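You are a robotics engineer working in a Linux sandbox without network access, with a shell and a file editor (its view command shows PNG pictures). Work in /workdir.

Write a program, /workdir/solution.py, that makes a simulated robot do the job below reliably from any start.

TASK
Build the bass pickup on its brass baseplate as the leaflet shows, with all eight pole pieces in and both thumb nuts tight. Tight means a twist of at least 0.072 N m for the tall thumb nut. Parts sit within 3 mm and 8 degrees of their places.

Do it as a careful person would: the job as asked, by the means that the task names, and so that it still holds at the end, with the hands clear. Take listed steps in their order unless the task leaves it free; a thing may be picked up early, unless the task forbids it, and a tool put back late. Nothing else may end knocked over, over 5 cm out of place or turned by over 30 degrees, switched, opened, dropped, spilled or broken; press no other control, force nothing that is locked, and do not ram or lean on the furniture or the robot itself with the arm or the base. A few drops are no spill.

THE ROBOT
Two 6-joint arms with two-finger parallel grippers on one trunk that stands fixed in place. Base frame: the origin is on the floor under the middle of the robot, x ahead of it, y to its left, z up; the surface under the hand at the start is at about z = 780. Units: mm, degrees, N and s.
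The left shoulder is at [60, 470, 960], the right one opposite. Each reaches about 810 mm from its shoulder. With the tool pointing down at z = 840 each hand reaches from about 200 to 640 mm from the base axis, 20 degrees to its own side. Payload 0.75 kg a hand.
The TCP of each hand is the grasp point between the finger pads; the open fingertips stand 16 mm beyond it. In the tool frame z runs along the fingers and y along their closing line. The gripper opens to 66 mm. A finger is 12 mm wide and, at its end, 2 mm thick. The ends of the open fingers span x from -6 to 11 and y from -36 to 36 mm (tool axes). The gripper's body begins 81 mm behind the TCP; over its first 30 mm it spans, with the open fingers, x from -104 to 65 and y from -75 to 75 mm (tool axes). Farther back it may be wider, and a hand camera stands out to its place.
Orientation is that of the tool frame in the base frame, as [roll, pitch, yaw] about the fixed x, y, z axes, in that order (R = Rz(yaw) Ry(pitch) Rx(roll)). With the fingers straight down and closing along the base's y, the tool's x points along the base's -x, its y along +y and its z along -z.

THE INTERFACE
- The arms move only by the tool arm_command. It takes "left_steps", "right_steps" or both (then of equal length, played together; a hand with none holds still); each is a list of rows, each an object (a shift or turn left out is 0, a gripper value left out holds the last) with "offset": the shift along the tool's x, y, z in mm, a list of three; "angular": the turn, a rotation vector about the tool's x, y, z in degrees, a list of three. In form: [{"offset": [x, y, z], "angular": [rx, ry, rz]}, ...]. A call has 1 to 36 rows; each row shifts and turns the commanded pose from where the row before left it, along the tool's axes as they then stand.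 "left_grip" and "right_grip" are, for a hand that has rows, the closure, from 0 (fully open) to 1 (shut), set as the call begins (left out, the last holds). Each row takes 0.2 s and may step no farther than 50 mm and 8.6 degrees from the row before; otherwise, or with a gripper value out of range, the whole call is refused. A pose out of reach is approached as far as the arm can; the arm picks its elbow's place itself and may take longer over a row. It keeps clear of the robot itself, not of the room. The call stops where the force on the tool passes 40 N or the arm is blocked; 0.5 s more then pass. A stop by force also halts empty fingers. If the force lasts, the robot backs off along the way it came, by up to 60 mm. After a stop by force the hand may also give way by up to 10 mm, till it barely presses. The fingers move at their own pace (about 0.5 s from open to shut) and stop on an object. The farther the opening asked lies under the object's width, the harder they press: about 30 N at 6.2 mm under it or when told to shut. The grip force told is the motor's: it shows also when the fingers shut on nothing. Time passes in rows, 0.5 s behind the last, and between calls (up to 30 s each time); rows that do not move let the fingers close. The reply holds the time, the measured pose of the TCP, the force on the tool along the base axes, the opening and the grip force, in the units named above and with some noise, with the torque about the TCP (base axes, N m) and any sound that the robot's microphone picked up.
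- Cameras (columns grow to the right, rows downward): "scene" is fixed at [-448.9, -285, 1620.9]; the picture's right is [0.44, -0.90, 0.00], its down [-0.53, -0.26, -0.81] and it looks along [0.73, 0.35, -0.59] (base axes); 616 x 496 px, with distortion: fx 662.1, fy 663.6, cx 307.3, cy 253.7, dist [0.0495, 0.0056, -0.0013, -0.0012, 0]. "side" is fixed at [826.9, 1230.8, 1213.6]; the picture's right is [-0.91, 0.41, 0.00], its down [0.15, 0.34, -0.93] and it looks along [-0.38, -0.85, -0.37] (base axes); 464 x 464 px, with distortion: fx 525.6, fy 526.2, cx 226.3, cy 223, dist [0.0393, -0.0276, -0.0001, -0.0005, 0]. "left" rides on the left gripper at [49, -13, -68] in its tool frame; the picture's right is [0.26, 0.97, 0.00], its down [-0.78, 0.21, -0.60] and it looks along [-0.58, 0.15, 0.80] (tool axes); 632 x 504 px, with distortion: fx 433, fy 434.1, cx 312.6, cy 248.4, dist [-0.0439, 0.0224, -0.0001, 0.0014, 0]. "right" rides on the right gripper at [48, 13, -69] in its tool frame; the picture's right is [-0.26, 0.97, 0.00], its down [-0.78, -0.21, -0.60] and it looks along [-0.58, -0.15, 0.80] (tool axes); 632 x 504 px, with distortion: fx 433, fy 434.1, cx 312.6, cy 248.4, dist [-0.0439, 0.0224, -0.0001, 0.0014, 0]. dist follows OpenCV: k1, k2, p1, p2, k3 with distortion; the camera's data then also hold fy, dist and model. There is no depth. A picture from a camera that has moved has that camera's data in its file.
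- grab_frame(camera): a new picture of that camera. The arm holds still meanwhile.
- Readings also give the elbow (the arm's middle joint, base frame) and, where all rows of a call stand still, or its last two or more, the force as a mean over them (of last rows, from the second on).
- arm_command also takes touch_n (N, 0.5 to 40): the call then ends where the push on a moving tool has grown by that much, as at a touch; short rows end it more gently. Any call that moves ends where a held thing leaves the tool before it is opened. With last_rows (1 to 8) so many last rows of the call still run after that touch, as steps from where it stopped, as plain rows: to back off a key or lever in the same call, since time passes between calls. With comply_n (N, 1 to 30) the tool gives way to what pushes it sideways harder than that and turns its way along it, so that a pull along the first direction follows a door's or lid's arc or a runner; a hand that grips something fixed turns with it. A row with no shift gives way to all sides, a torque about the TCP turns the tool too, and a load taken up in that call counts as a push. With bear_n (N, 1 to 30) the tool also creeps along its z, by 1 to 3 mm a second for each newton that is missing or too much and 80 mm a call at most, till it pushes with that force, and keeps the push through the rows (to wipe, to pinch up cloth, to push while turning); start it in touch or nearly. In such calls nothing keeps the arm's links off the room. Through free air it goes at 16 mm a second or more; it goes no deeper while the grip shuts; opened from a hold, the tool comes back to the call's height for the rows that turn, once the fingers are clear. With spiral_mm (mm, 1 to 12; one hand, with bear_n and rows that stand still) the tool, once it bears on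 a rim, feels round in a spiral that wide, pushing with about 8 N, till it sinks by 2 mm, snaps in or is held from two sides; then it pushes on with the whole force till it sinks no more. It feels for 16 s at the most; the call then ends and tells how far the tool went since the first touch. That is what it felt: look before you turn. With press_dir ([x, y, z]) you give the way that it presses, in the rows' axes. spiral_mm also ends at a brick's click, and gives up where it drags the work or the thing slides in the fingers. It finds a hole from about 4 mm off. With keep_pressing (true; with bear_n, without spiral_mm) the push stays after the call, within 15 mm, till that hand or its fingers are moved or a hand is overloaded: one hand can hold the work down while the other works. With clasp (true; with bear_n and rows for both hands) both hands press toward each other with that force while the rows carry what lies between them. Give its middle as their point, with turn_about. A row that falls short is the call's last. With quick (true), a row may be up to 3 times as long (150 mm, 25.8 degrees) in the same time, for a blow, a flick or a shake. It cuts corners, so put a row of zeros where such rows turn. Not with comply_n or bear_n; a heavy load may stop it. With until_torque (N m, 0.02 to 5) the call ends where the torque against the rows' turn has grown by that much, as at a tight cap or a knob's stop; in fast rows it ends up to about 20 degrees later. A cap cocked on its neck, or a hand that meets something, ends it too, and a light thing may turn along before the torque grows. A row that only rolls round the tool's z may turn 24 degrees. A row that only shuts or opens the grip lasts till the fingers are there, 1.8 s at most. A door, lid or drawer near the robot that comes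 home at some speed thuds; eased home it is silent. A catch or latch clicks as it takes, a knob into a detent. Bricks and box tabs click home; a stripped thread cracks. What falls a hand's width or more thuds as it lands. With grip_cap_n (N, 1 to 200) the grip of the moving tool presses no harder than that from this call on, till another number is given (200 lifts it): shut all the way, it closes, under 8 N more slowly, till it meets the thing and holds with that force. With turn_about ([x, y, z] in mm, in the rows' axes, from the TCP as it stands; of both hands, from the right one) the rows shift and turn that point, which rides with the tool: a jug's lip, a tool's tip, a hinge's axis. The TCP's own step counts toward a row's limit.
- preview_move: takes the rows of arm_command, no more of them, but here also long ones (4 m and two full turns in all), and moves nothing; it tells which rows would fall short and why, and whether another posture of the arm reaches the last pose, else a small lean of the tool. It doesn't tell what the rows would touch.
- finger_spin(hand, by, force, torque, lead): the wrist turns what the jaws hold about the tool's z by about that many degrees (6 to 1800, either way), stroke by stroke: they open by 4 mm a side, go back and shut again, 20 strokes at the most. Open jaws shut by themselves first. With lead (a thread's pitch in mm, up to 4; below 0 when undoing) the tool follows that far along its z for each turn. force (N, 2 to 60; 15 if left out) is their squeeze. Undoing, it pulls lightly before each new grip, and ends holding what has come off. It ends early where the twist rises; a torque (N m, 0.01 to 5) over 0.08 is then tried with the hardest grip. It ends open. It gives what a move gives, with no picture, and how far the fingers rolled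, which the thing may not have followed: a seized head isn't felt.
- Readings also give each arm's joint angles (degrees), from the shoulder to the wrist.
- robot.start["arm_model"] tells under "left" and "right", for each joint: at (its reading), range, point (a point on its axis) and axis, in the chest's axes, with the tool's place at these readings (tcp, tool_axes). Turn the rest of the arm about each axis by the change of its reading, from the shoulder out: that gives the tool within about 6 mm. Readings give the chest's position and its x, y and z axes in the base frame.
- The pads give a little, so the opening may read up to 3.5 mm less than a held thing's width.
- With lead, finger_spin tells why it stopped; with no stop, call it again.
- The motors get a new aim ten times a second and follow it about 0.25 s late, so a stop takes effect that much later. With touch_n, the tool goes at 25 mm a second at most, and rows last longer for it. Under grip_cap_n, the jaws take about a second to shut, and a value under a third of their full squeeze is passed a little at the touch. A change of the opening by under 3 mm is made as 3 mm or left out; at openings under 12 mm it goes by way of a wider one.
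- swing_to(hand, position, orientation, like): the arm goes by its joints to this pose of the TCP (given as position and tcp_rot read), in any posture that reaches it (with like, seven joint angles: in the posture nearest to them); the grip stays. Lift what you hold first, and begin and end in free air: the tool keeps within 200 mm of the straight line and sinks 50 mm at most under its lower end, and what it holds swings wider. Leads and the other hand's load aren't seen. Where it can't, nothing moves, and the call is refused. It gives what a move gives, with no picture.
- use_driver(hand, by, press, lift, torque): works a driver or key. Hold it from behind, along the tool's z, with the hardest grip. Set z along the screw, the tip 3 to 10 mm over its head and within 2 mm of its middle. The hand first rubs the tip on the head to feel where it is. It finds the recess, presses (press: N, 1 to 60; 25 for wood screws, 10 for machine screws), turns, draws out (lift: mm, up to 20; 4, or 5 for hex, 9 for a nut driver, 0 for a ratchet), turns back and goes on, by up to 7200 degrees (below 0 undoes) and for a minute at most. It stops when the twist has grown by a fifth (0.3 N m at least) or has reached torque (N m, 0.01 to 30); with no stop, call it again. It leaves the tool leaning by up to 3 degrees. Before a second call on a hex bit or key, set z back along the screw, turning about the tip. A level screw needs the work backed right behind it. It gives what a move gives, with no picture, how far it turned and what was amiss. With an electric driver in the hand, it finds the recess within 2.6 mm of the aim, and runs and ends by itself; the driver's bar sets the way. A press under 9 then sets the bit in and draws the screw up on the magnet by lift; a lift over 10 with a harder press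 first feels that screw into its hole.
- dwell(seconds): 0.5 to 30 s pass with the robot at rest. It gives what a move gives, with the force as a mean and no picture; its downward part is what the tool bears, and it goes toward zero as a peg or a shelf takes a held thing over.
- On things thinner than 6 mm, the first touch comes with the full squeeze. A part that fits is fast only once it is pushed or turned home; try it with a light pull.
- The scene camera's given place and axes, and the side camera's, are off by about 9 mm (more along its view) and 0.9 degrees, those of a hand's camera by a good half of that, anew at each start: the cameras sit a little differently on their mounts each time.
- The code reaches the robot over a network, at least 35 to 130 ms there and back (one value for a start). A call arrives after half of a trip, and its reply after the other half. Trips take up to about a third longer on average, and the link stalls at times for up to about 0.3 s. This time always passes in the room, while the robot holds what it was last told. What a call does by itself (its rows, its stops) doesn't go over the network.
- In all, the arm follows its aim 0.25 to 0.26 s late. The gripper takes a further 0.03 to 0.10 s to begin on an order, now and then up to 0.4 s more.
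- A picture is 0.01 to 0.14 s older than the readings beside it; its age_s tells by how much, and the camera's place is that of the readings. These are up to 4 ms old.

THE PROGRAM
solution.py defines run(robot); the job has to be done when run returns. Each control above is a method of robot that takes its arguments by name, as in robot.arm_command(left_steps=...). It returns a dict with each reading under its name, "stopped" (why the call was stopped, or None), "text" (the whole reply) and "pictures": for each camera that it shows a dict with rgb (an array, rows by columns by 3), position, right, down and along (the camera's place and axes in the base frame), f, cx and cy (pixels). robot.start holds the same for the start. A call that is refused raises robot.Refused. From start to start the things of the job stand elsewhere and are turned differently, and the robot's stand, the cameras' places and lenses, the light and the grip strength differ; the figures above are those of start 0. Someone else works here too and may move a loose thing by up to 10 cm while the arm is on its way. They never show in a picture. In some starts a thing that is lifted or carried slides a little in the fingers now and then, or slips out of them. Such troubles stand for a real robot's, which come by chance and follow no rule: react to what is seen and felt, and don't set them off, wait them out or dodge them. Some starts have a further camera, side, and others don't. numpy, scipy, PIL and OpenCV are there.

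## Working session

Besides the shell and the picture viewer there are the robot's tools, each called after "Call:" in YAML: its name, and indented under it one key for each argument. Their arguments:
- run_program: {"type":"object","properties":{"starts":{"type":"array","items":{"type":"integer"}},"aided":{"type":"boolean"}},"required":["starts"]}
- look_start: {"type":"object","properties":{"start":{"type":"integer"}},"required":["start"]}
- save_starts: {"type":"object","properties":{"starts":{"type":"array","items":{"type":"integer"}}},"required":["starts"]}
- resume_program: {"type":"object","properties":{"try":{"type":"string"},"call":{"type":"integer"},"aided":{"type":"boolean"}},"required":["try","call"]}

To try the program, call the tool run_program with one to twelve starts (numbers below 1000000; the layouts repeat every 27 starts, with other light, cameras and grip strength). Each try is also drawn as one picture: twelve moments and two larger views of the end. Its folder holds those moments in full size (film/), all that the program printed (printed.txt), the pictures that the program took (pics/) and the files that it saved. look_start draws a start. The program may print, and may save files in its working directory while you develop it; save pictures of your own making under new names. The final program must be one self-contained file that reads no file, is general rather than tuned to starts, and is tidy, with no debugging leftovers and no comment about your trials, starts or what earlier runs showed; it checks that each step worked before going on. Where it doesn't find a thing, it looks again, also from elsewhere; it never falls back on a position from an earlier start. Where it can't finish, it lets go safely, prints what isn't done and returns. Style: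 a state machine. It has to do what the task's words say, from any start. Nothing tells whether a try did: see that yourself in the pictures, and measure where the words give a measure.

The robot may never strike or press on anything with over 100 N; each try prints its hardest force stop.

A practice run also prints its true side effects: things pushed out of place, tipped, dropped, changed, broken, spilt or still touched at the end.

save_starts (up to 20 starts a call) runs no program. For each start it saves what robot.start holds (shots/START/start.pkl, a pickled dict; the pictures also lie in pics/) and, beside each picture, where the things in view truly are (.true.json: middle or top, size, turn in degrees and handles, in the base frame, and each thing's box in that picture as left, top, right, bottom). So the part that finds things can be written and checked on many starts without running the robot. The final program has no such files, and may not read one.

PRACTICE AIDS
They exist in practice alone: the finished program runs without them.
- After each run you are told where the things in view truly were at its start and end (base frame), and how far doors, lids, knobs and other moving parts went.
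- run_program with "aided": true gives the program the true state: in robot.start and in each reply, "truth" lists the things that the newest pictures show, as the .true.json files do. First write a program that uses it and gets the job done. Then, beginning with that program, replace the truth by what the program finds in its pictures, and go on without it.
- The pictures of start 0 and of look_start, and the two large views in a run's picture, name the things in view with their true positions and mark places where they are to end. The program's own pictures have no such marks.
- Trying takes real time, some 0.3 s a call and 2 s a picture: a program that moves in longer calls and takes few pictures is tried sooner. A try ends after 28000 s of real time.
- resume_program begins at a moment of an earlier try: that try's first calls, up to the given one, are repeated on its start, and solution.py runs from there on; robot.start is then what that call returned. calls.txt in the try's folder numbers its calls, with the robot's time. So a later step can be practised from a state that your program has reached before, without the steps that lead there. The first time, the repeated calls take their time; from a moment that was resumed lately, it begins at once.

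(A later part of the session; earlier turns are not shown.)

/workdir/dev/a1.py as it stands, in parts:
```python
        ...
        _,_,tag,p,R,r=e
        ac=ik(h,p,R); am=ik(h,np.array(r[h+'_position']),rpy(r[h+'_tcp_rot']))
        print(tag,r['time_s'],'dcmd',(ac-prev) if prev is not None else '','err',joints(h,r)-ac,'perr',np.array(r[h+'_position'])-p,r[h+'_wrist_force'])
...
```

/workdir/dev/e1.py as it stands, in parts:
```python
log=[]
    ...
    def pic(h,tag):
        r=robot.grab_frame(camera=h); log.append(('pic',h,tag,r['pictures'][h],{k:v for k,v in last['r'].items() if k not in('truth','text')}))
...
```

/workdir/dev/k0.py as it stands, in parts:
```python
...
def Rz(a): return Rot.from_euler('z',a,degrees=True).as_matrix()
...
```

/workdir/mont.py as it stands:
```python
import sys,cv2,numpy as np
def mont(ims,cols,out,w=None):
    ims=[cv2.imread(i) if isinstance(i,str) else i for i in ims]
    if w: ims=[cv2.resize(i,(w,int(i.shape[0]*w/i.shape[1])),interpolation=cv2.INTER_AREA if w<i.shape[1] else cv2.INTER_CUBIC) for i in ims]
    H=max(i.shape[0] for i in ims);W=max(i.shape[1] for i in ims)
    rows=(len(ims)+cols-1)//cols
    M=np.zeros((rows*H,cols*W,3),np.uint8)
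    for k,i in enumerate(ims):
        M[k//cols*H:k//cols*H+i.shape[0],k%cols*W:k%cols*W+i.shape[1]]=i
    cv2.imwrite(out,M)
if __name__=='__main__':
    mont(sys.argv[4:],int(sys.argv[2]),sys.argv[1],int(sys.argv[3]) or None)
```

View /workdir/v/a.png

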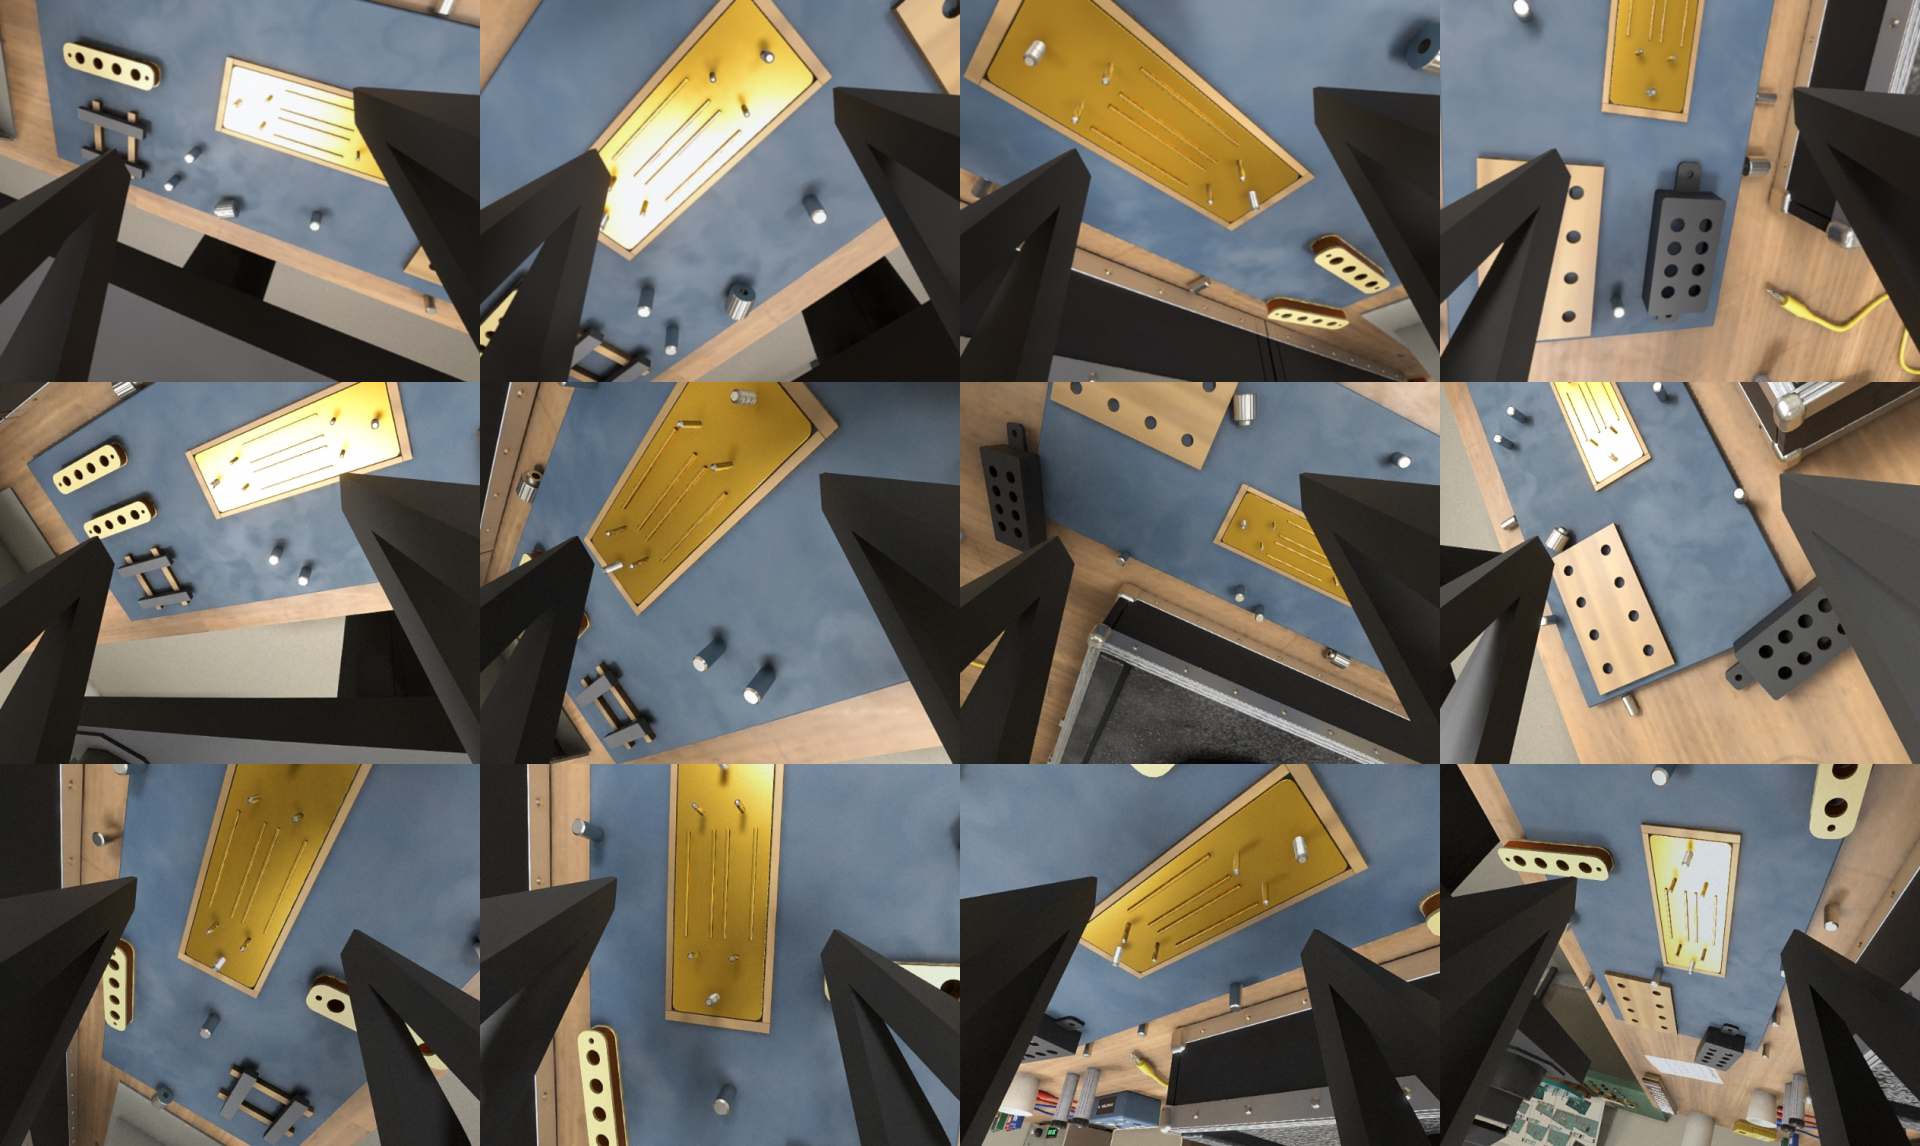

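View /workdir/v/b.png

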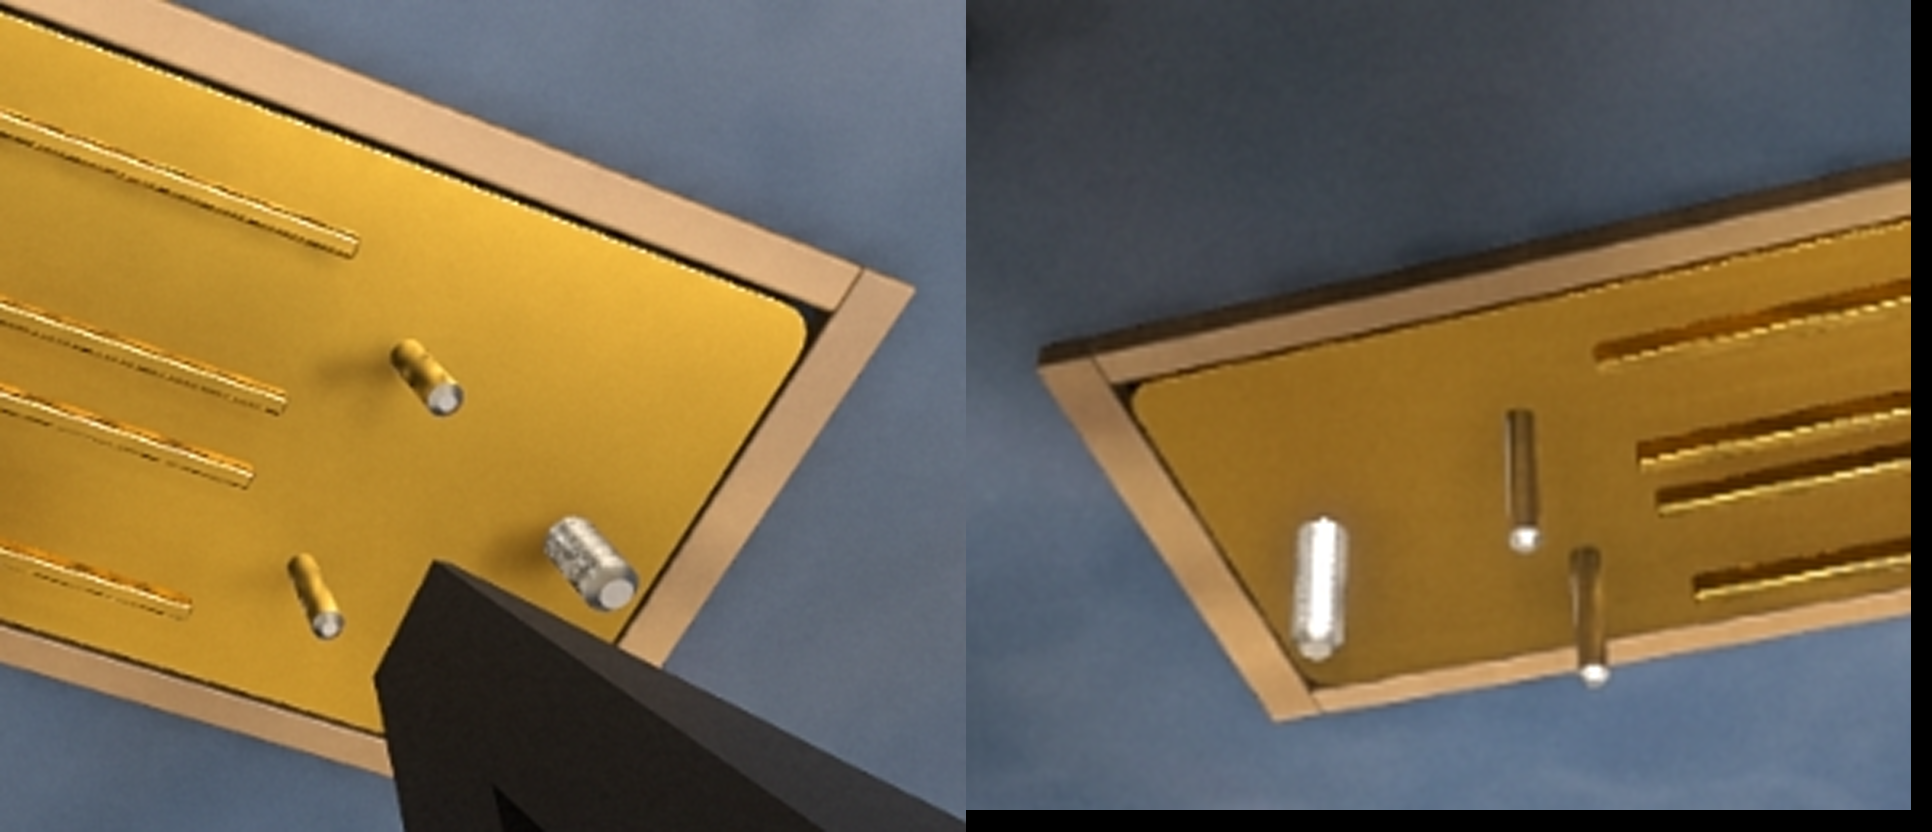

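```bash
cd /workdir; cat > dev/v0.py <<'E'
import sys; sys.path.insert(0,'/workdir/dev'); sys.path.insert(0,'/workdir')
from k0 import *
import cv2
from mont import mont
np.set_printoptions(suppress=True,linewidth=200,precision=2)
def rv(w): return Rot.from_rotvec(w).as_matrix()
def orth(R):
    u,_,v=np.linalg.svd(R); return u@v
class View:
    def __init__(s,pic):
        s.rgb=pic['rgb']; s.im=cv2.GaussianBlur(s.rgb.astype(np.float32),(0,0),0.6)
        s.f=np.array([pic['f'],pic['fy']]); s.c=np.array([pic['cx'],pic['cy']]); s.k=np.array(pic['dist'])
        s.R=orth(np.array([pic['right'],pic['down'],pic['along']]).T); s.t=np.array(pic['position'],float)
        s.R0,s.t0=s.R.copy(),s.t.copy()
        g=cv2.GaussianBlur(s.rgb,(0,0),2).max(2); m=(g<62).astype(np.uint8)
        s.free=cv2.dilate(cv2.morphologyEx(m,cv2.MORPH_OPEN,np.ones((15,15),np.uint8)),np.ones((11,11),np.uint8))==0
    def pc(s,q):
        z=np.maximum(q[...,2],1e-3); x,y=np.clip(q[...,0]/z,-1.5,1.5),np.clip(q[...,1]/z,-1.5,1.5); r=x*x+y*y; k1,k2,p1,p2,k3=s.k
        d=1+r*(k1+r*(k2+r*k3))
        return np.stack([x*d+2*p1*x*y+p2*(r+2*x*x),y*d+p1*(r+2*y*y)+2*p2*x*y],-1)*s.f+s.c
    def proj(s,P): return s.pc((P-s.t)@s.R)
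    def ray(s,uv):
        K=np.array([[s.f[0],0,s.c[0]],[0,s.f[1],s.c[1]],[0,0,1]])
        x=cv2.undistortPoints(np.array(uv,float).reshape(-1,1,2),K,s.k)[:,0]
        return np.c_[x,np.ones(len(x))]@s.R.T
    def plane(s,uv,z):
        d=s.ray(uv); return s.t+d*((z-s.t[2])/d[:,2])[:,None]
    def ortho(s,x0,x1,y0,y1,z,res):
        X,Y=np.meshgrid(np.arange(x1,x0,-res),np.arange(y1,y0,-res),indexing='ij')
        uv=s.proj(np.stack([X,Y,np.full_like(X,z)],-1).astype(float)).astype(np.float32)
        return cv2.remap(s.rgb,uv[...,0],uv[...,1],cv2.INTER_CUBIC),cv2.remap(s.free.astype(np.uint8),uv[...,0],uv[...,1],cv2.INTER_NEAREST)
def seg(a,b,out,n,w):
    a,b=np.array(a,float),np.array(b,float); t=(np.arange(n)+.5)/n
    return np.c_[a+np.outer(t,b-a),np.tile((b-a)/np.linalg.norm(b-a),(n,1)),np.tile(out,(n,1)),np.tile(w,(n,1))]
def rect(x0,x1,y0,y1,z,nx,ny,w):
    z=np.broadcast_to(z,4)
    return np.vstack([seg([x0,y0,z[0]],[x0,y1,z[0]],[-1,0,0],ny,w),seg([x1,y0,z[1]],[x1,y1,z[1]],[1,0,0],ny,w),seg([x0,y0,z[2]],[x1,y0,z[2]],[0,-1,0],nx,w),seg([x0,y1,z[3]],[x1,y1,z[3]],[0,1,0],nx,w)])
def circ(c,r,n,w):
    a=np.arange(n)*2*np.pi/n; o=np.c_[np.cos(a),np.sin(a),0*a]
    return np.c_[c+r*o,-o[:,1],o[:,0],0*a,o,np.tile(w,(n,1))]
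def normals(v,E):
    u=v.proj(E[:,:3]); t=v.proj(E[:,:3]+.1*E[:,3:6])-u; o=v.proj(E[:,:3]+.1*E[:,6:9])-u
    n=np.c_[-t[:,1],t[:,0]]; n/=np.linalg.norm(n,axis=1)[:,None]+1e-12; n*=np.where((n*o).sum(1)<0,-1,1)[:,None]
    H,W=v.free.shape; ok=(u[:,0]>4)&(u[:,0]<W-5)&(u[:,1]>4)&(u[:,1]<H-5)&(((E[:,:3]-v.t)@v.R[:,2])>10)
    ok[ok]=v.free[u[ok,1].astype(int),u[ok,0].astype(int)]
    return u,n,ok
def search(v,E,L):
    u,n,ok=normals(v,E); s=np.arange(-L-1.5,L+1.6,.5); t=np.c_[n[:,1],-n[:,0]]
    pr=0
    for a in(-1,0,1):
        q=(u[:,None]+a*t[:,None]+s[None,:,None]*n[:,None]).astype(np.float32)
        pr=pr+cv2.remap(v.im,q[...,0],q[...,1],cv2.INTER_CUBIC,borderMode=cv2.BORDER_REPLICATE)/3
    g=pr[:,2:]-pr[:,:-2]; s=s[1:-1]
    sg=np.abs(E[:,9:12]).sum(1)>0
    m=np.where(sg[:,None],(g*E[:,None,9:12]).sum(2),np.sqrt((g*g).mean(2)))
    pk=(m[:,1:-1]>=m[:,:-2])&(m[:,1:-1]>m[:,2:])&(m[:,1:-1]>3)
    sc=np.where(pk,np.sqrt(np.maximum(m[:,1:-1],0))*np.exp(-.5*(s[1:-1]/L)**2*2),0); j=sc.argmax(1)+1; i=np.arange(len(j))
    a,b,c=m[i,j-1],m[i,j],m[i,j+1]; d=s[j]+.25*(a-c)/np.minimum(a-2*b+c,-1e-6)
    ok2=ok&(sc.max(1)>0)
    return u+n*d[:,None],n,ok2,ok
def coarse(v,E,S=60,rolls=(-6,-3,0,3,6),scales=(.94,1,1.06)):
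    u,n,ok=normals(v,E); u,n,w=u[ok],n[ok],E[ok,9]
    r=cv2.GaussianBlur(v.im[...,0],(0,0),1.5)[::2,::2]; gx,gy=cv2.Sobel(r,-1,1,0)/8,cv2.Sobel(r,-1,0,1)/8; m=np.hypot(gx,gy)+1e-6
    h=S//2+20; maps=[np.pad(cv2.dilate((np.maximum((gx*np.cos(a)+gy*np.sin(a))/m,0)**8*np.minimum(m/6,1)).astype(np.float32),np.ones((2,2))),h) for a in np.arange(24)*np.pi/12]
    best=(-1,)
    for ro in rolls:
        for k in scales:
            M=Rz(ro)[:2,:2]; c=u.mean(0); uu=(u-c)@M.T*k+c; nn=n@M.T*np.sign(w)[:,None]; b=np.round(np.arctan2(nn[:,1],nn[:,0])*12/np.pi).astype(int)%24
            acc=np.zeros((S+1,S+1),np.float32)
            for (x,y),bb in zip(np.round(uu/2).astype(int)+h-S//2,b):
                q=maps[bb][max(y,0):y+S+1,max(x,0):x+S+1]
                if q.shape==acc.shape: acc+=q
            j=np.unravel_index(acc.argmax(),acc.shape)
            if acc[j]>best[0]: best=(acc[j],uu+2*(np.array(j[::-1])-S//2))
    P=E[ok,:3]
    for _ in range(3): step(v,np.vstack([P,P]),np.vstack([best[1]]*2),np.repeat(np.eye(2),len(P),0),np.ones(2*len(P))*.002,prior=1)
    return best[0]/len(P)
def jac(v,P,n):
    q=(P-v.t)@v.R; u=v.pc(q); G=np.stack([((v.pc(q+e*.01)-u)*n).sum(1)/.01 for e in np.eye(3)],1)@v.R.T
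    return u,np.c_[-G,np.cross(G,P-v.t)]
def step(v,P,uv,n,w,prior=1):
    u,J=jac(v,P,n); r=((uv-u)*n).sum(1)
    W=np.diag(prior/np.array([12,12,12,.07,.07,.07])**2); x0=np.r_[v.t0-v.t,Rot.from_matrix(v.R0@v.R.T).as_rotvec()]
    H=J.T@(J*w[:,None])+W; d=np.linalg.solve(H,J.T@(w*r)+W@x0); v.t=v.t+d[:3]; v.R=rv(d[3:])@v.R; v.H=H
    return r
def refine(v,model,Ls=(8,6,4,3,2)):
    for L in Ls:
        E=model(v); uv,n,ok,seen=search(v,E,L); w=np.ones(ok.sum())
        for _ in range(3):
            r=((uv[ok]-v.proj(E[ok,:3]))*n[ok]).sum(1); w=1/(1+(r/(L/4))**2)
            r=step(v,E[ok,:3],uv[ok],n[ok],w/(L/4)**2)
    return ok.sum(),seen.sum(),np.median(np.abs(r)),(np.abs(r)<1).sum()/max(seen.sum(),1)
def draw(v,E,z=2):
    im=cv2.resize(v.rgb[...,::-1],None,fx=z,fy=z,interpolation=cv2.INTER_CUBIC)
    u,n,ok=normals(v,E)
    for p in u[ok]: cv2.circle(im,tuple(np.round((p+.5)*z-.5).astype(int)),1,(0,0,255),-1)
    return im
E
cat > dev/a2.py <<'E'
from v0 import *
def model(v):
    sil=lambda x0,x1,y0,y1,a,b:[a if c else b for c in (v.t[0]<x0,v.t[0]>x1,v.t[1]<y0,v.t[1]>y1)]
    return np.vstack([rect(-31.5,31.5,-79.5,79.5,795,25,60,[-1,0,0]),rect(-130,90,-270,270,sil(-130,90,-270,270,780,792),30,70,[.7,0,-.3])])
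out=[]
for s in (0,3,9,10):
    L=pickle.load(open(f'runs/005_start{s}/log.pkl','rb')); O=L[0][1]*[1,1,0]+[20,0,0]
    for k,e in enumerate(e for e in L if e[0]=='pic'):
        e[3]['position']=e[3]['position']-O
        v=View(e[3]); c=coarse(v,model(v)); q=refine(v,model)
        if s==0 and k%3==0: print(s,k,round(c,2),np.array(q),v.t-v.t0,np.degrees(Rot.from_matrix(v.R@v.R0.T).as_rotvec()))
        out.append((s,k,e[1],e[2],O,v.R,v.t,q,e[3],e[4]))
pickle.dump(out,open('dev/fit0.pkl','wb'))
print(sum(o[7][3]>.6 for o in out),len(out))
acc=[]
for o in out:
    if o[7][3]>.7 and o[3]=='view':
        v=View(o[8]); v.R,v.t=o[5:7]; im,m=v.ortho(-180,200,-330,330,798.,.5); im=im.astype(np.float16); im[m==0]=np.nan; acc.append(im)
A=np.array(acc[::2]); M=np.nan_to_num(np.stack([np.nanmedian(A[...,c].astype(np.float32),0) for c in range(3)],-1)).astype(np.uint8)[...,::-1].copy()
for x in range(-180,200,20): cv2.line(M,(0,(200-x)*2),(10,(200-x)*2),(0,0,255)); cv2.putText(M,str(x),(12,(200-x)*2+4),0,.4,(0,0,255))
for y in range(-320,330,20): cv2.line(M,((330-y)*2,750),((330-y)*2,760),(0,0,255)); cv2.putText(M,str(y),((330-y)*2-12,745),0,.35,(0,0,255))
cv2.imwrite('v/a.png',M)
E
time python3 dev/a2.py 2>&1 | grep -v Warn
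```

```text
  A=np.array(acc[::2]); M=np.nan_to_num(np.stack([np.nanmedian(A[...,c].astype(np.float32),0) for c in range(3)],-1)).astype(np.uint8)[...,::-1].copy()
0 0 0.85 [195.   213.     0.17   0.86] [2.66 7.1  4.15] [-0.45  2.33  1.95]
0 3 0.94 [133.   147.     0.05   0.9 ] [3.49 9.52 1.08] [-1.76  2.01  2.76]
0 6 0.92 [144.   147.     0.09   0.97] [ 0.92 10.35 -2.78] [-2.54 -0.53  2.42]
0 9 0.85 [174.   176.     0.26   0.94] [ 7.93 -1.92 11.88] [-0.32  3.55  2.48]
0 12 0.83 [199.   219.     0.15   0.85] [ 8.28 11.35  4.88] [-1.91  2.86  0.7 ]
0 15 0.85 [128.   149.     0.62   0.56] [ 5.91 -6.7  15.79] [-1.23  1.88  4.47]
0 18 0.79 [152.   164.     0.04   0.9 ] [11.59 22.25 26.68] [-3.68  4.25  2.07]
0 21 0.9 [188.   212.     0.15   0.82] [3.06 0.95 3.17] [-1.06  3.71  2.91]
0 24 0.78 [130.   149.     0.21   0.79] [-0.37  3.62  0.15] [-1.74  3.66  1.77]
0 27 0.79 [147.   176.     0.15   0.7 ] [-17.98   8.84  13.95] [-0.32 -0.7   2.31]
0 30 0.85 [104.   108.     0.04   0.95] [5.82 8.13 2.36] [-2.01  0.34  2.5 ]
0 33 0.84 [115.   120.     0.05   0.94] [6.57 8.13 2.32] [-1.93  0.33  2.63]
0 36 0.82 [108.   113.     0.04   0.94] [6.07 7.94 2.56] [-1.98  0.34  2.57]
0 39 0.84 [115.   120.     0.04   0.94] [6.27 8.26 1.82] [-1.9   0.31  2.6 ]
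0 42 0.84 [107.   111.     0.04   0.95] [6.51 7.88 2.39] [-1.85  0.33  2.66]
175 176
real	0m28.839s
user	0m25.898s
sys	0m3.907s
```

View /workdir/v/a.png

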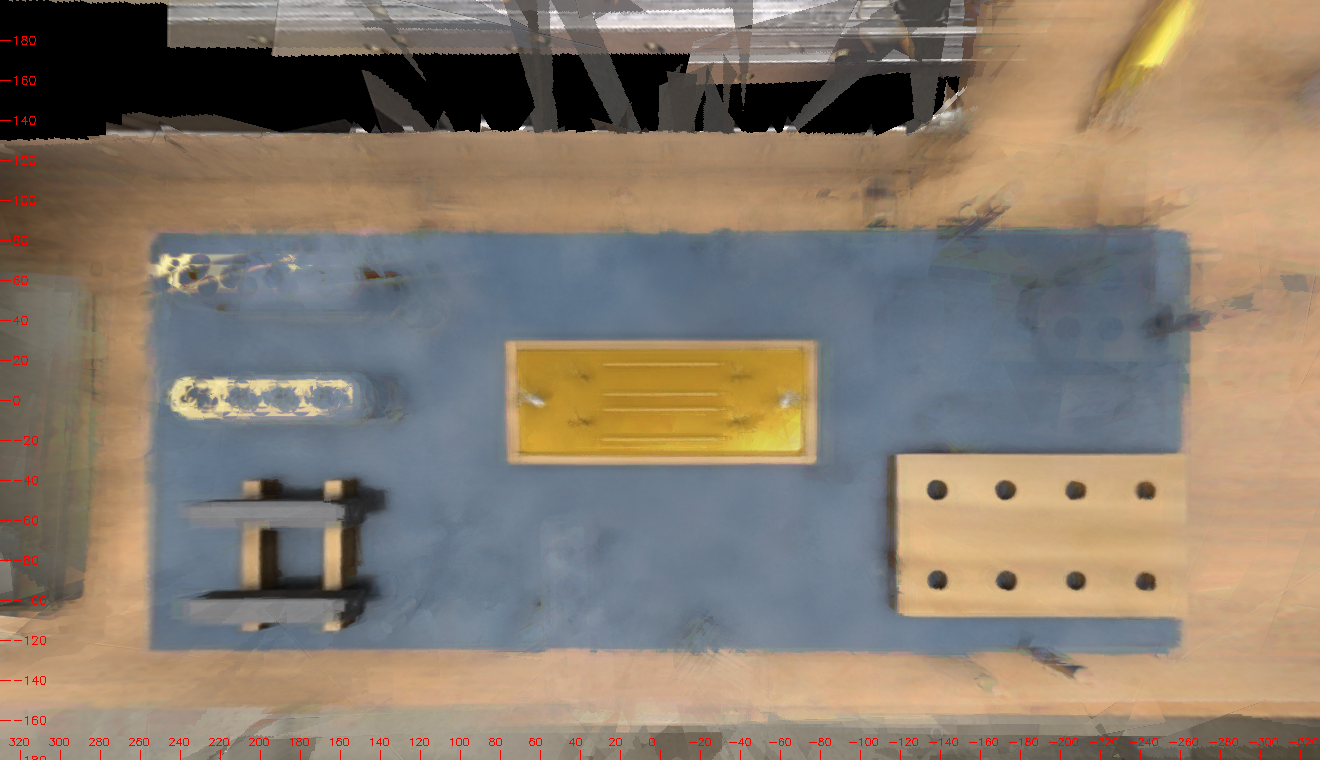

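```bash
cd /workdir; cat > dev/a3.py <<'E'
from v0 import *
F=pickle.load(open('dev/fit0.pkl','rb'))
V=[]
for o in F:
    if o[3]=='view' or o[1]==30:
        v=View(o[8]); v.R,v.t=o[5:7]; v.o=o; V.append(v)
par=dict(fx=32.4,fy=80.4,fz=795,bx0=-110,bx1=-26,by0=-265,by1=-120,bz=798,hx0=-90,hx1=-45,hy0=-138,hdy=-35,hr=5.3,sx0=-115,sx1=-40,sy0=163,sy1=207,sw=4,sz=798,tz=780,oz=792,ox0=-130,ox1=90,oy=270)
def model(v,p):
    sil=lambda x0,x1,y0,y1,a,b:[a if c else b for c in (v.t[0]<x0,v.t[0]>x1,v.t[1]<y0,v.t[1]>y1)]
    E=[rect(-p['fx'],p['fx'],-p['fy'],p['fy'],p['fz'],25,60,[-1,0,0]),rect(p['ox0'],p['ox1'],-p['oy'],p['oy'],sil(-130,90,-270,270,p['tz'],p['oz']),30,70,[.7,0,-.3]),
       rect(p['bx0'],p['bx1'],p['by0'],p['by1'],p['bz'],25,40,[-1,0,0])]
    for x in('hx0','hx1'):
        for k in range(4): E.append(circ([p[x],p['hy0']+k*p['hdy'],p['bz']],p['hr'],8,[1,0,0]))
    for y in('sy0','sy1'):
        e=rect(p['sx0'],p['sx1'],p[y]-p['sw'],p[y]+p['sw'],p['sz'],4,30,[-1,0,0]); x=np.r_[[-115]*4,[-40]*4,np.tile(-115+75*(np.arange(30)+.5)/30,2)]
        e=np.vstack([seg([p['sx0'],p[y]-p['sw'],p['sz']],[p['sx0'],p[y]+p['sw'],p['sz']],[-1,0,0],4,[-1,0,0]),seg([p['sx1'],p[y]-p['sw'],p['sz']],[p['sx1'],p[y]+p['sw'],p['sz']],[1,0,0],4,[-1,0,0])]+[seg([-86,p[y]+s*p['sw'],p['sz']],[-68,p[y]+s*p['sw'],p['sz']],[0,s,0],8,[-1,0,0]) for s in(-1,1)])
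        E.append(e)
    return np.vstack(E)
from scipy.optimize import least_squares
def ba(V,model,par,fixed,Ls,prior=.02):
    keys=[k for k in par if k not in fixed]
    for L in Ls:
        obs=[search(v,model(v,par),L) for v in V]
        for it in range(3):
            S=np.eye(len(keys))*.05; b=np.zeros(len(keys)); st=[]; rs=[]
            for v,(uv,n,ok,_) in zip(V,obs):
                E=model(v,par)[ok]; uv=uv[ok]; n=n[ok]; u,J=jac(v,E[:,:3],n); r=((uv-u)*n).sum(1); rs.append(r)
                K=np.stack([((v.proj(model(v,{**par,k:par[k]+.01})[ok,:3])-u)*n).sum(1)/.01 for k in keys],1); K=np.clip(K,-300,300)
                w=1/(1+(r/(L/5))**2)/(L/5)**2; W=np.diag(prior/np.array([12,12,12,.07,.07,.07])**2); x0=np.r_[v.t0-v.t,Rot.from_matrix(v.R0@v.R.T).as_rotvec()]
                A=np.linalg.inv(J.T@(J*w[:,None])+W); B=J.T@(K*w[:,None]); g=J.T@(w*r)+W@x0
                S+=K.T@(K*w[:,None])-B.T@A@B; b+=K.T@(w*r)-B.T@A@g; st.append((A,B,g))
            d=np.linalg.solve(S,b)
            for k,x in zip(keys,d): par[k]+=x
            for v,(A,B,g) in zip(V,st):
                e=A@(g-B@d); v.t=v.t+e[:3]; v.R=rv(e[3:])@v.R
        print(L,round(np.median(np.abs(np.concatenate(rs))),3),{k:round(float(par[k]),2) for k in keys})
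if __name__=='__main__':
    ba(V,model,par,['oz','ox0','ox1','oy'],[8,5,3,2])
    pickle.dump(([v.o[:5]+(v.R,v.t)+v.o[7:] for v in V],par),open('dev/fit1.pkl','wb'))
    mont([draw(V[k],model(V[k],par),1.5) for k in (20,52,85,118)],2,'v/a.png')
E
time python3 dev/a3.py
```

```text
8 0.17 {'fx': 31.94, 'fy': 81.03, 'fz': 795.66, 'bx0': -108.14, 'bx1': -27.08, 'by0': -262.16, 'by1': -119.78, 'bz': 798.99, 'hx0': -90.16, 'hx1': -45.07, 'hy0': -139.81, 'hdy': -34.17, 'hr': 4.94, 'sx0': -115.24, 'sx1': -40.36, 'sy0': 164.79, 'sy1': 204.95, 'sw': 3.97, 'sz': 798.46, 'tz': 780.58}
5 0.108 {'fx': 31.94, 'fy': 81.39, 'fz': 795.88, 'bx0': -108.07, 'bx1': -27.03, 'by0': -262.0, 'by1': -119.89, 'bz': 799.04, 'hx0': -90.06, 'hx1': -45.02, 'hy0': -140.0, 'hdy': -34.05, 'hr': 5.09, 'sx0': -115.11, 'sx1': -40.3, 'sy0': 164.96, 'sy1': 204.98, 'sw': 3.93, 'sz': 798.69, 'tz': 781.22}
3 0.087 {'fx': 31.93, 'fy': 81.5, 'fz': 795.94, 'bx0': -108.07, 'bx1': -26.99, 'by0': -262.01, 'by1': -119.95, 'bz': 799.05, 'hx0': -90.02, 'hx1': -45.0, 'hy0': -140.03, 'hdy': -34.03, 'hr': 5.1, 'sx0': -115.03, 'sx1': -40.29, 'sy0': 165.02, 'sy1': 204.99, 'sw': 3.93, 'sz': 798.78, 'tz': 781.66}
2 0.077 {'fx': 31.93, 'fy': 81.54, 'fz': 795.95, 'bx0': -108.07, 'bx1': -26.97, 'by0': -262.02, 'by1': -119.98, 'bz': 799.06, 'hx0': -90.01, 'hx1': -44.99, 'hy0': -140.04, 'hdy': -34.01, 'hr': 5.09, 'sx0': -115.01, 'sx1': -40.29, 'sy0': 165.03, 'sy1': 205.0, 'sw': 3.93, 'sz': 798.8, 'tz': 781.83}
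real	0m41.801s
user	0m41.297s
sys	0m0.687s
```

View /workdir/v/a.png

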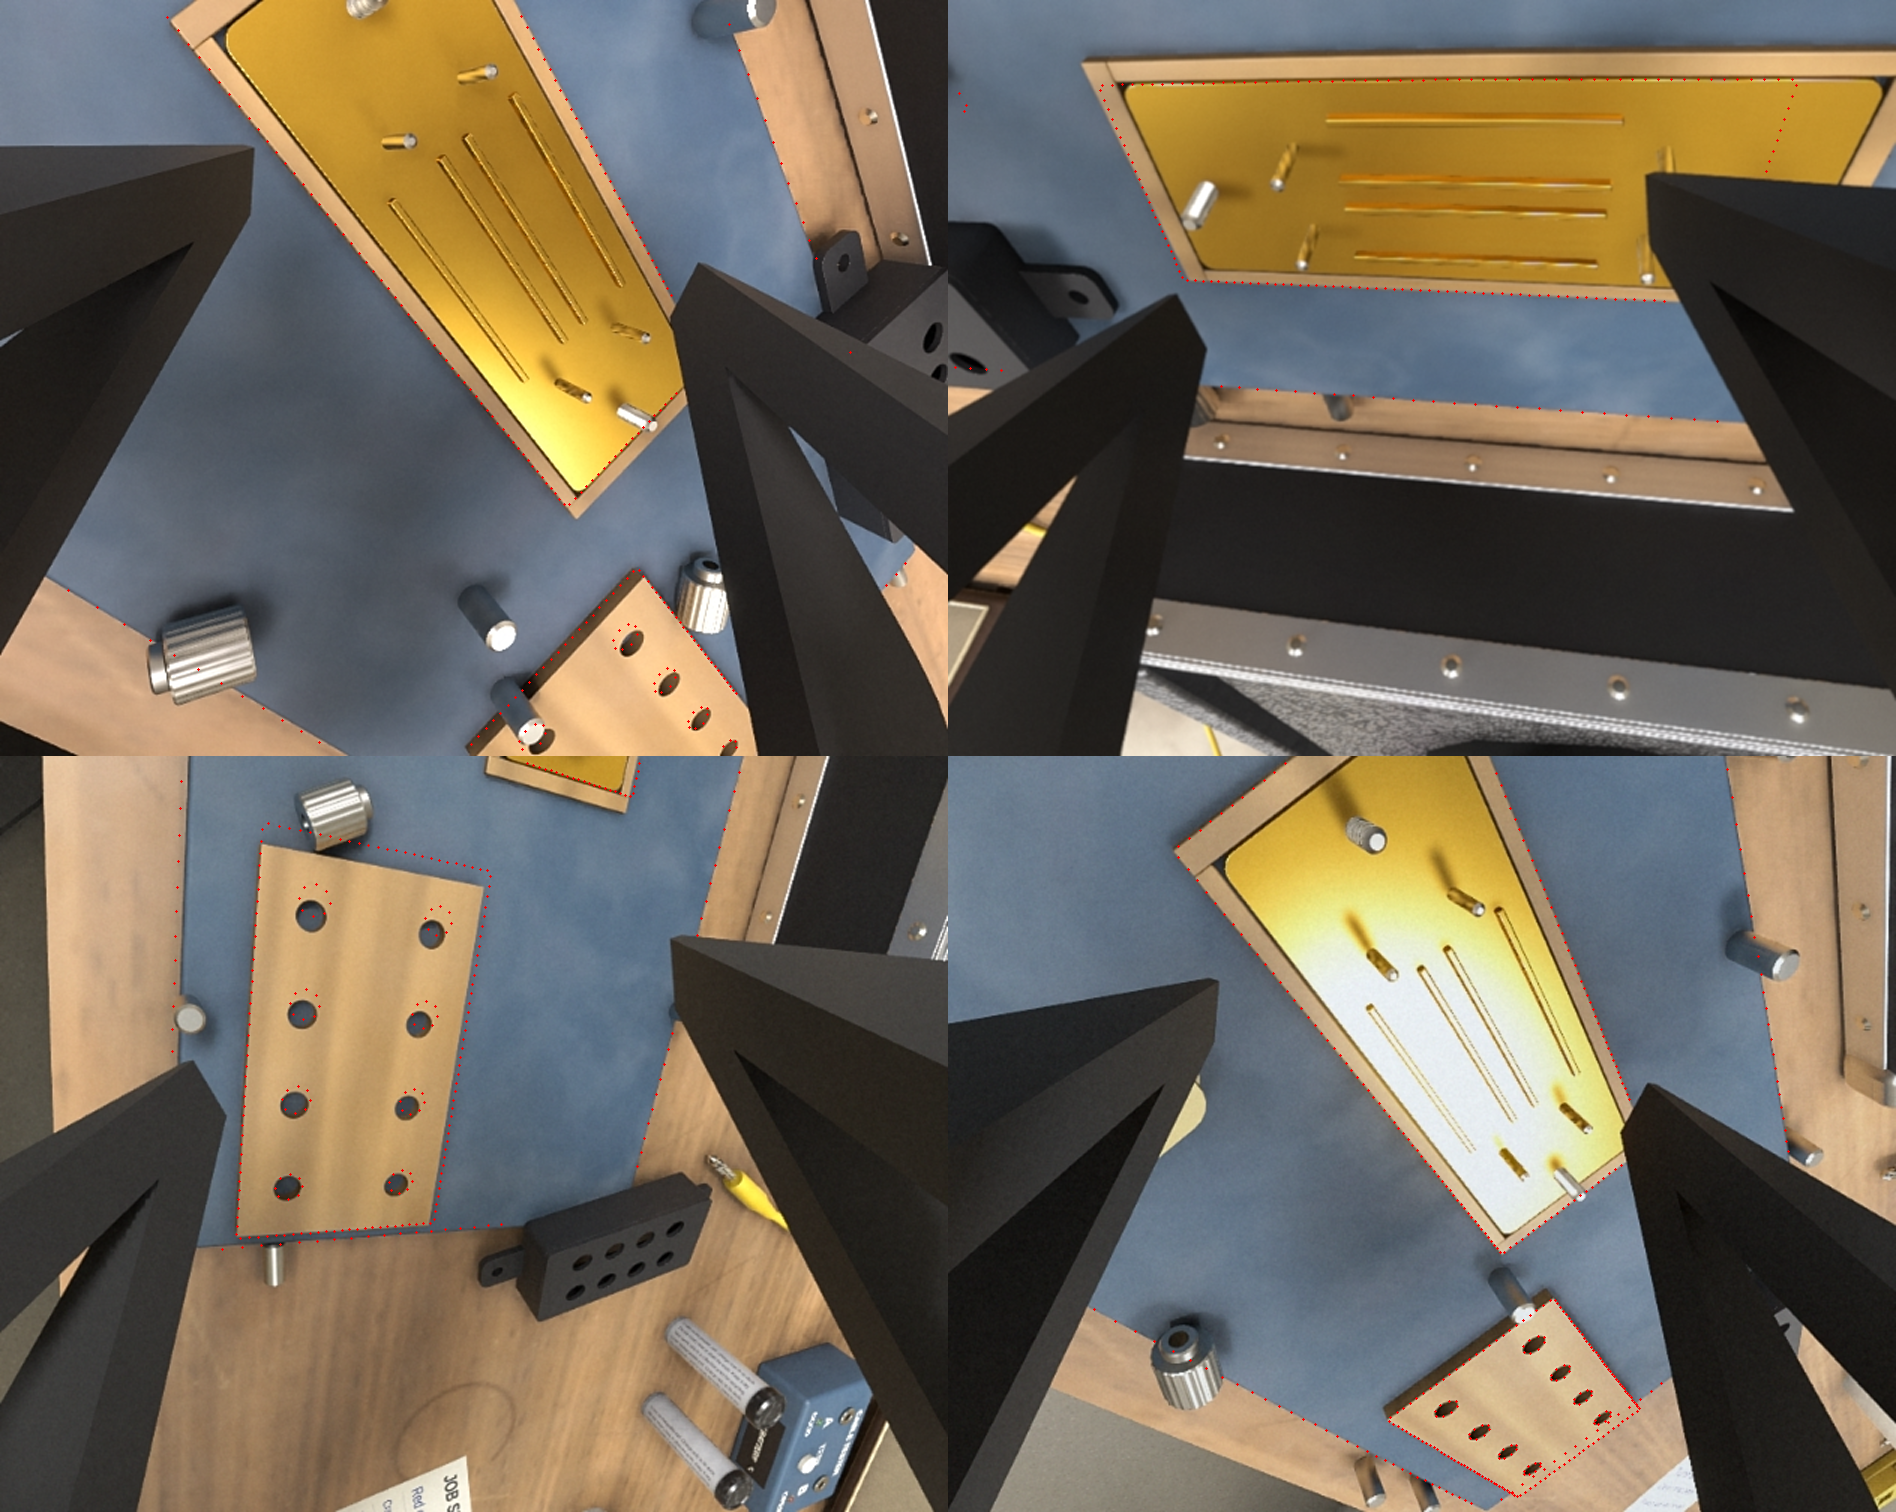

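```bash
cd /workdir; cat >> dev/v0.py <<'E'
def bench(v):
    sil=lambda x0,x1,y0,y1,a,b:[a if c else b for c in (v.t[0]<x0,v.t[0]>x1,v.t[1]<y0,v.t[1]>y1)]
    E=[rect(-31.95,31.95,-81.55,81.55,796,25,60,[-1,0,0]),rect(-130,90,-270,270,sil(-130,90,-270,270,781,792),30,70,[.7,0,-.3]),rect(-108,-27,-262,-120,799,25,40,[-1,0,0])]
    for x in(-90,-45):
        for k in range(4): E.append(circ([x,-140-34*k,799],5.1,8,[1,0,0]))
    for y in(165,205):
        E+=[seg([-115,y-4,798],[-115,y+4,798],[-1,0,0],3,[-1,0,0]),seg([-40,y-4,798],[-40,y+4,798],[1,0,0],3,[-1,0,0])]+[seg([-86,y+s*4,798],[-68,y+s*4,798],[0,s,0],6,[-1,0,0]) for s in(-1,1)]
    return np.vstack(E)
def coarse2(v,E,S=70,rolls=(-6,-3,0,3,6),scales=(.9,.95,1,1.05,1.1),K=6):
    u,n,ok=normals(v,E); u,n,w=u[ok],n[ok],E[ok,9]; P=E[ok,:3]
    im=v.im; r=np.clip((im[...,0]-im[...,2])/(im.sum(2)+20)/.06,-1,1)*60
    r=cv2.GaussianBlur(r,(0,0),1.5)[::2,::2]; gx,gy=cv2.Sobel(r,-1,1,0)/8,cv2.Sobel(r,-1,0,1)/8; m=np.hypot(gx,gy)+1e-6
    h=S//2+30; maps=[np.pad(cv2.GaussianBlur(cv2.dilate((np.maximum((gx*np.cos(a)+gy*np.sin(a))/m,0)**8*np.minimum(m/20,1)).astype(np.float32),np.ones((3,3))),(0,0),1),h) for a in np.arange(24)*np.pi/12]
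    C=[]
    for ro in rolls:
        for k in scales:
            M=Rz(ro)[:2,:2]; c=u.mean(0); uu=(u-c)@M.T*k+c; nn=n@M.T*np.sign(w)[:,None]; b=np.round(np.arctan2(nn[:,1],nn[:,0])*12/np.pi).astype(int)%24
            acc=np.zeros((S+1,S+1),np.float32)
            for (x,y),bb in zip(np.round(uu/2).astype(int)+h-S//2,b):
                q=maps[bb][max(y,0):y+S+1,max(x,0):x+S+1]
                if q.shape==acc.shape: acc+=q
            j=np.unravel_index(acc.argmax(),acc.shape); C.append((acc[j],uu+2*(np.array(j[::-1])-S//2)))
    C.sort(key=lambda c:-c[0]); R0,t0=v.R,v.t; best=None
    for _,uu in C[:K]:
        v.R,v.t=R0,t0
        for _ in range(3): step(v,np.vstack([P,P]),np.vstack([uu]*2),np.repeat(np.eye(2),len(P),0),np.ones(2*len(P))*.002,prior=1)
        q=refine(v,bench,(16,10,6,4,3,2)); sc=q[3]*q[1]-.5*q[1]*(1-q[3])
        if best is None or sc>best[0]: best=(sc,v.R,v.t,q,v.H)
    _,v.R,v.t,q,v.H=best
    return q
E
cat > dev/a2.py <<'E'
from v0 import *
out=[]
for s in (0,3,9,10):
    L=pickle.load(open(f'runs/005_start{s}/log.pkl','rb')); O=L[0][1]*[1,1,0]+[20,0,0]
    for k,e in enumerate(e for e in L if e[0]=='pic'):
        e[3]['position']=e[3]['position']-O
        v=View(e[3]); q=coarse2(v,bench(v))
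        if s in(0,3) and (k<12 or k>29): print(s,k,np.array(q),v.t-v.t0,np.degrees(Rot.from_matrix(v.R@v.R0.T).as_rotvec()),np.sqrt(np.diag(np.linalg.inv(v.H)))[:3]*.4)
        out.append((s,k,e[1],e[2],O,v.R,v.t,q,e[3],e[4],v.H))
pickle.dump(out,open('dev/fit0.pkl','wb'))
print(sum(o[7][3]>.8 for o in out),len(out))
E
time python3 dev/a2.py 2>&1 | grep -v Warn
```

```text
0 0 [236.   249.     0.15   0.92] [ 2.47 10.31  8.68] [-1.22  2.15  2.02] [0.06 0.07 0.05]
0 1 [356.   365.     0.08   0.93] [ 6.94 11.42  7.13] [-0.57  2.58  1.92] [0.05 0.03 0.05]
0 2 [354.   373.     0.09   0.93] [ 7.27 13.26  7.46] [-1.24  2.68  0.49] [0.14 0.08 0.07]
0 3 [144.   146.     0.1    0.99] [ 3.25 10.37  4.19] [-1.69  1.79  2.73] [0.08 0.13 0.03]
0 4 [149.   153.     0.04   0.96] [ 9.08 11.69  6.12] [-1.2   2.03  3.12] [0.08 0.16 0.13]
0 5 [197.   214.     0.06   0.9 ] [ 9.05 11.02  9.56] [-1.57  2.99  0.88] [0.19 0.09 0.09]
0 6 [147.   151.     0.08   0.97] [ 7.77 10.85  5.4 ] [-2.47  2.06  2.49] [0.09 0.11 0.06]
0 7 [138.   152.     0.05   0.89] [9.99 6.8  9.23] [-1.75  2.6   2.55] [0.08 0.14 0.06]
0 8 [154.   157.     0.07   0.98] [9.26 4.4  9.42] [-0.9   2.64  3.1 ] [0.04 0.23 0.08]
0 9 [207.   209.     0.12   0.99] [7.1  2.79 9.68] [-0.84  3.14  2.35] [0.09 0.16 0.12]
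0 10 [182.   184.     0.07   0.99] [ 5.7  10.21  4.97] [-2.65  0.94  2.84] [0.05 0.07 0.03]
0 11 [172.   175.     0.06   0.98] [11.48  3.96  9.71] [-1.9   3.1   2.17] [0.1  0.13 0.07]
0 30 [104.   108.     0.03   0.95] [10.59  7.28  8.89] [-1.93  2.65  2.57] [0.1  0.19 0.11]
0 31 [107.   112.     0.03   0.95] [10.77  7.33  8.65] [-1.93  2.66  2.58] [0.1  0.17 0.1 ]
0 32 [101.   104.     0.03   0.95] [10.37  7.36  8.77] [-1.94  2.63  2.6 ] [0.09 0.18 0.11]
0 33 [115.   120.     0.04   0.94] [10.74  7.08  8.78] [-1.86  2.59  2.68] [0.09 0.15 0.09]
0 34 [120.   125.     0.05   0.95] [10.77  7.    8.86] [-1.82  2.58  2.74] [0.08 0.15 0.09]
0 35 [114.   119.     0.04   0.94] [10.37  7.44  8.45] [-1.84  2.65  2.64] [0.09 0.16 0.1 ]
0 36 [108.   113.     0.03   0.94] [10.63  7.08  9.  ] [-1.87  2.64  2.64] [0.09 0.17 0.1 ]
0 37 [115.   120.     0.04   0.94] [10.65  7.18  8.73] [-1.85  2.62  2.65] [0.09 0.16 0.1 ]
0 38 [121.   126.     0.04   0.95] [10.57  7.15  8.54] [-1.77  2.58  2.69] [0.08 0.16 0.06]
0 39 [116.   121.     0.04   0.94] [10.63  7.14  8.65] [-1.83  2.61  2.65] [0.09 0.16 0.1 ]
0 40 [117.   122.     0.03   0.94] [10.54  7.16  8.8 ] [-1.89  2.66  2.64] [0.09 0.16 0.1 ]
0 41 [114.   119.     0.05   0.94] [10.25  7.21  8.25] [-1.77  2.71  2.67] [0.09 0.17 0.1 ]
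0 42 [109.   113.     0.04   0.95] [10.72  6.92  8.83] [-1.78  2.59  2.7 ] [0.09 0.16 0.1 ]
0 43 [115.   120.     0.03   0.94] [10.69  6.91  8.88] [-1.83  2.6   2.7 ] [0.09 0.15 0.09]
3 0 [388.   390.     0.12   0.98] [-0.1   2.91 -4.38] [-1.02  0.27  3.35] [0.07 0.06 0.09]
3 1 [243.   244.     0.11   1.  ] [-0.12  0.4  -4.91] [-1.25  0.13  3.2 ] [0.1  0.08 0.09]
3 2 [158.   159.     0.12   0.97] [-0.45  2.89 -2.75] [-0.98 -0.12  3.54] [0.03 0.05 0.06]
3 3 [160.   187.     0.17   0.84] [ 0.7   3.65 -2.98] [-1.53 -0.6   3.28] [0.09 0.06 0.14]
3 4 [164.   165.     0.13   0.98] [ 1.08  1.54 -3.58] [-1.55  0.32  3.26] [0.04 0.05 0.05]
3 5 [242.   252.     0.12   0.94] [ 1.91  3.24 -2.33] [-1.13  0.32  3.38] [0.09 0.08 0.08]
3 6 [288.   315.     0.07   0.91] [ 4.49  1.01 -4.68] [-2.87 -0.18  2.25] [0.12 0.05 0.05]
3 7 [162.   162.     0.09   0.98] [ 3.19 -0.91 -3.94] [-2.26  0.6   2.65] [0.04 0.07 0.03]
3 8 [203.   205.     0.16   0.98] [ 2.63  1.1  -2.37] [-1.78  0.9   2.96] [0.06 0.05 0.04]
3 9 [175.   175.     0.13   1.  ] [ 4.27  0.99 -1.97] [-2.28  0.82  2.68] [0.06 0.09 0.04]
3 10 [230.   238.     0.11   0.92] [ 4.87  0.96 -2.47] [-2.68 -0.33  2.57] [0.03 0.03 0.03]
3 11 [207.   219.     0.13   0.94] [ 4.62  2.72 -1.42] [-1.21 -0.1   3.31] [0.08 0.07 0.05]
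3 30 [201.   212.     0.12   0.88] [ 5.06  1.31 -1.56] [-1.96  0.08  3.09] [0.04 0.04 0.04]
3 31 [203.   213.     0.13   0.85] [ 5.42  1.14 -1.7 ] [-1.94  0.11  3.08] [0.04 0.04 0.04]
3 32 [195.   206.     0.15   0.85] [ 5.27  1.37 -1.6 ] [-1.94  0.12  3.09] [0.04 0.04 0.03]
3 33 [206.   215.     0.11   0.84] [ 5.08  1.56 -1.33] [-1.87  0.14  3.13] [0.03 0.04 0.03]
3 34 [210.   221.     0.11   0.86] [ 5.22  1.16 -1.83] [-1.88  0.16  3.1 ] [0.03 0.05 0.03]
3 35 [207.   217.     0.13   0.85] [ 5.38  1.23 -1.73] [-1.92  0.15  3.12] [0.04 0.04 0.03]
3 36 [198.   209.     0.12   0.89] [ 5.44  1.21 -1.63] [-1.95  0.1   3.11] [0.04 0.04 0.04]
3 37 [204.   215.     0.14   0.87] [ 5.27  1.33 -1.76] [-1.94  0.12  3.12] [0.04 0.04 0.03]
3 38 [206.   217.     0.13   0.85] [ 5.    1.94 -1.44] [-1.94  0.18  3.18] [0.04 0.04 0.03]
3 39 [205.   216.     0.14   0.88] [ 5.49  0.96 -1.61] [-1.94  0.16  3.07] [0.04 0.04 0.03]
3 40 [203.   215.     0.13   0.86] [ 5.25  1.39 -1.82] [-1.91  0.17  3.11] [0.04 0.04 0.03]
3 41 [205.   215.     0.13   0.87] [ 5.34  1.23 -1.42] [-1.94  0.13  3.1 ] [0.04 0.04 0.03]
3 42 [202.   212.     0.14   0.85] [ 5.28  1.24 -1.61] [-1.96  0.11  3.1 ] [0.04 0.04 0.03]
3 43 [206.   215.     0.13   0.86] [ 5.32  1.27 -1.47] [-1.93  0.13  3.09] [0.04 0.04 0.03]
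176 176
real	0m59.676s
user	0m58.005s
sys	0m1.068s
```

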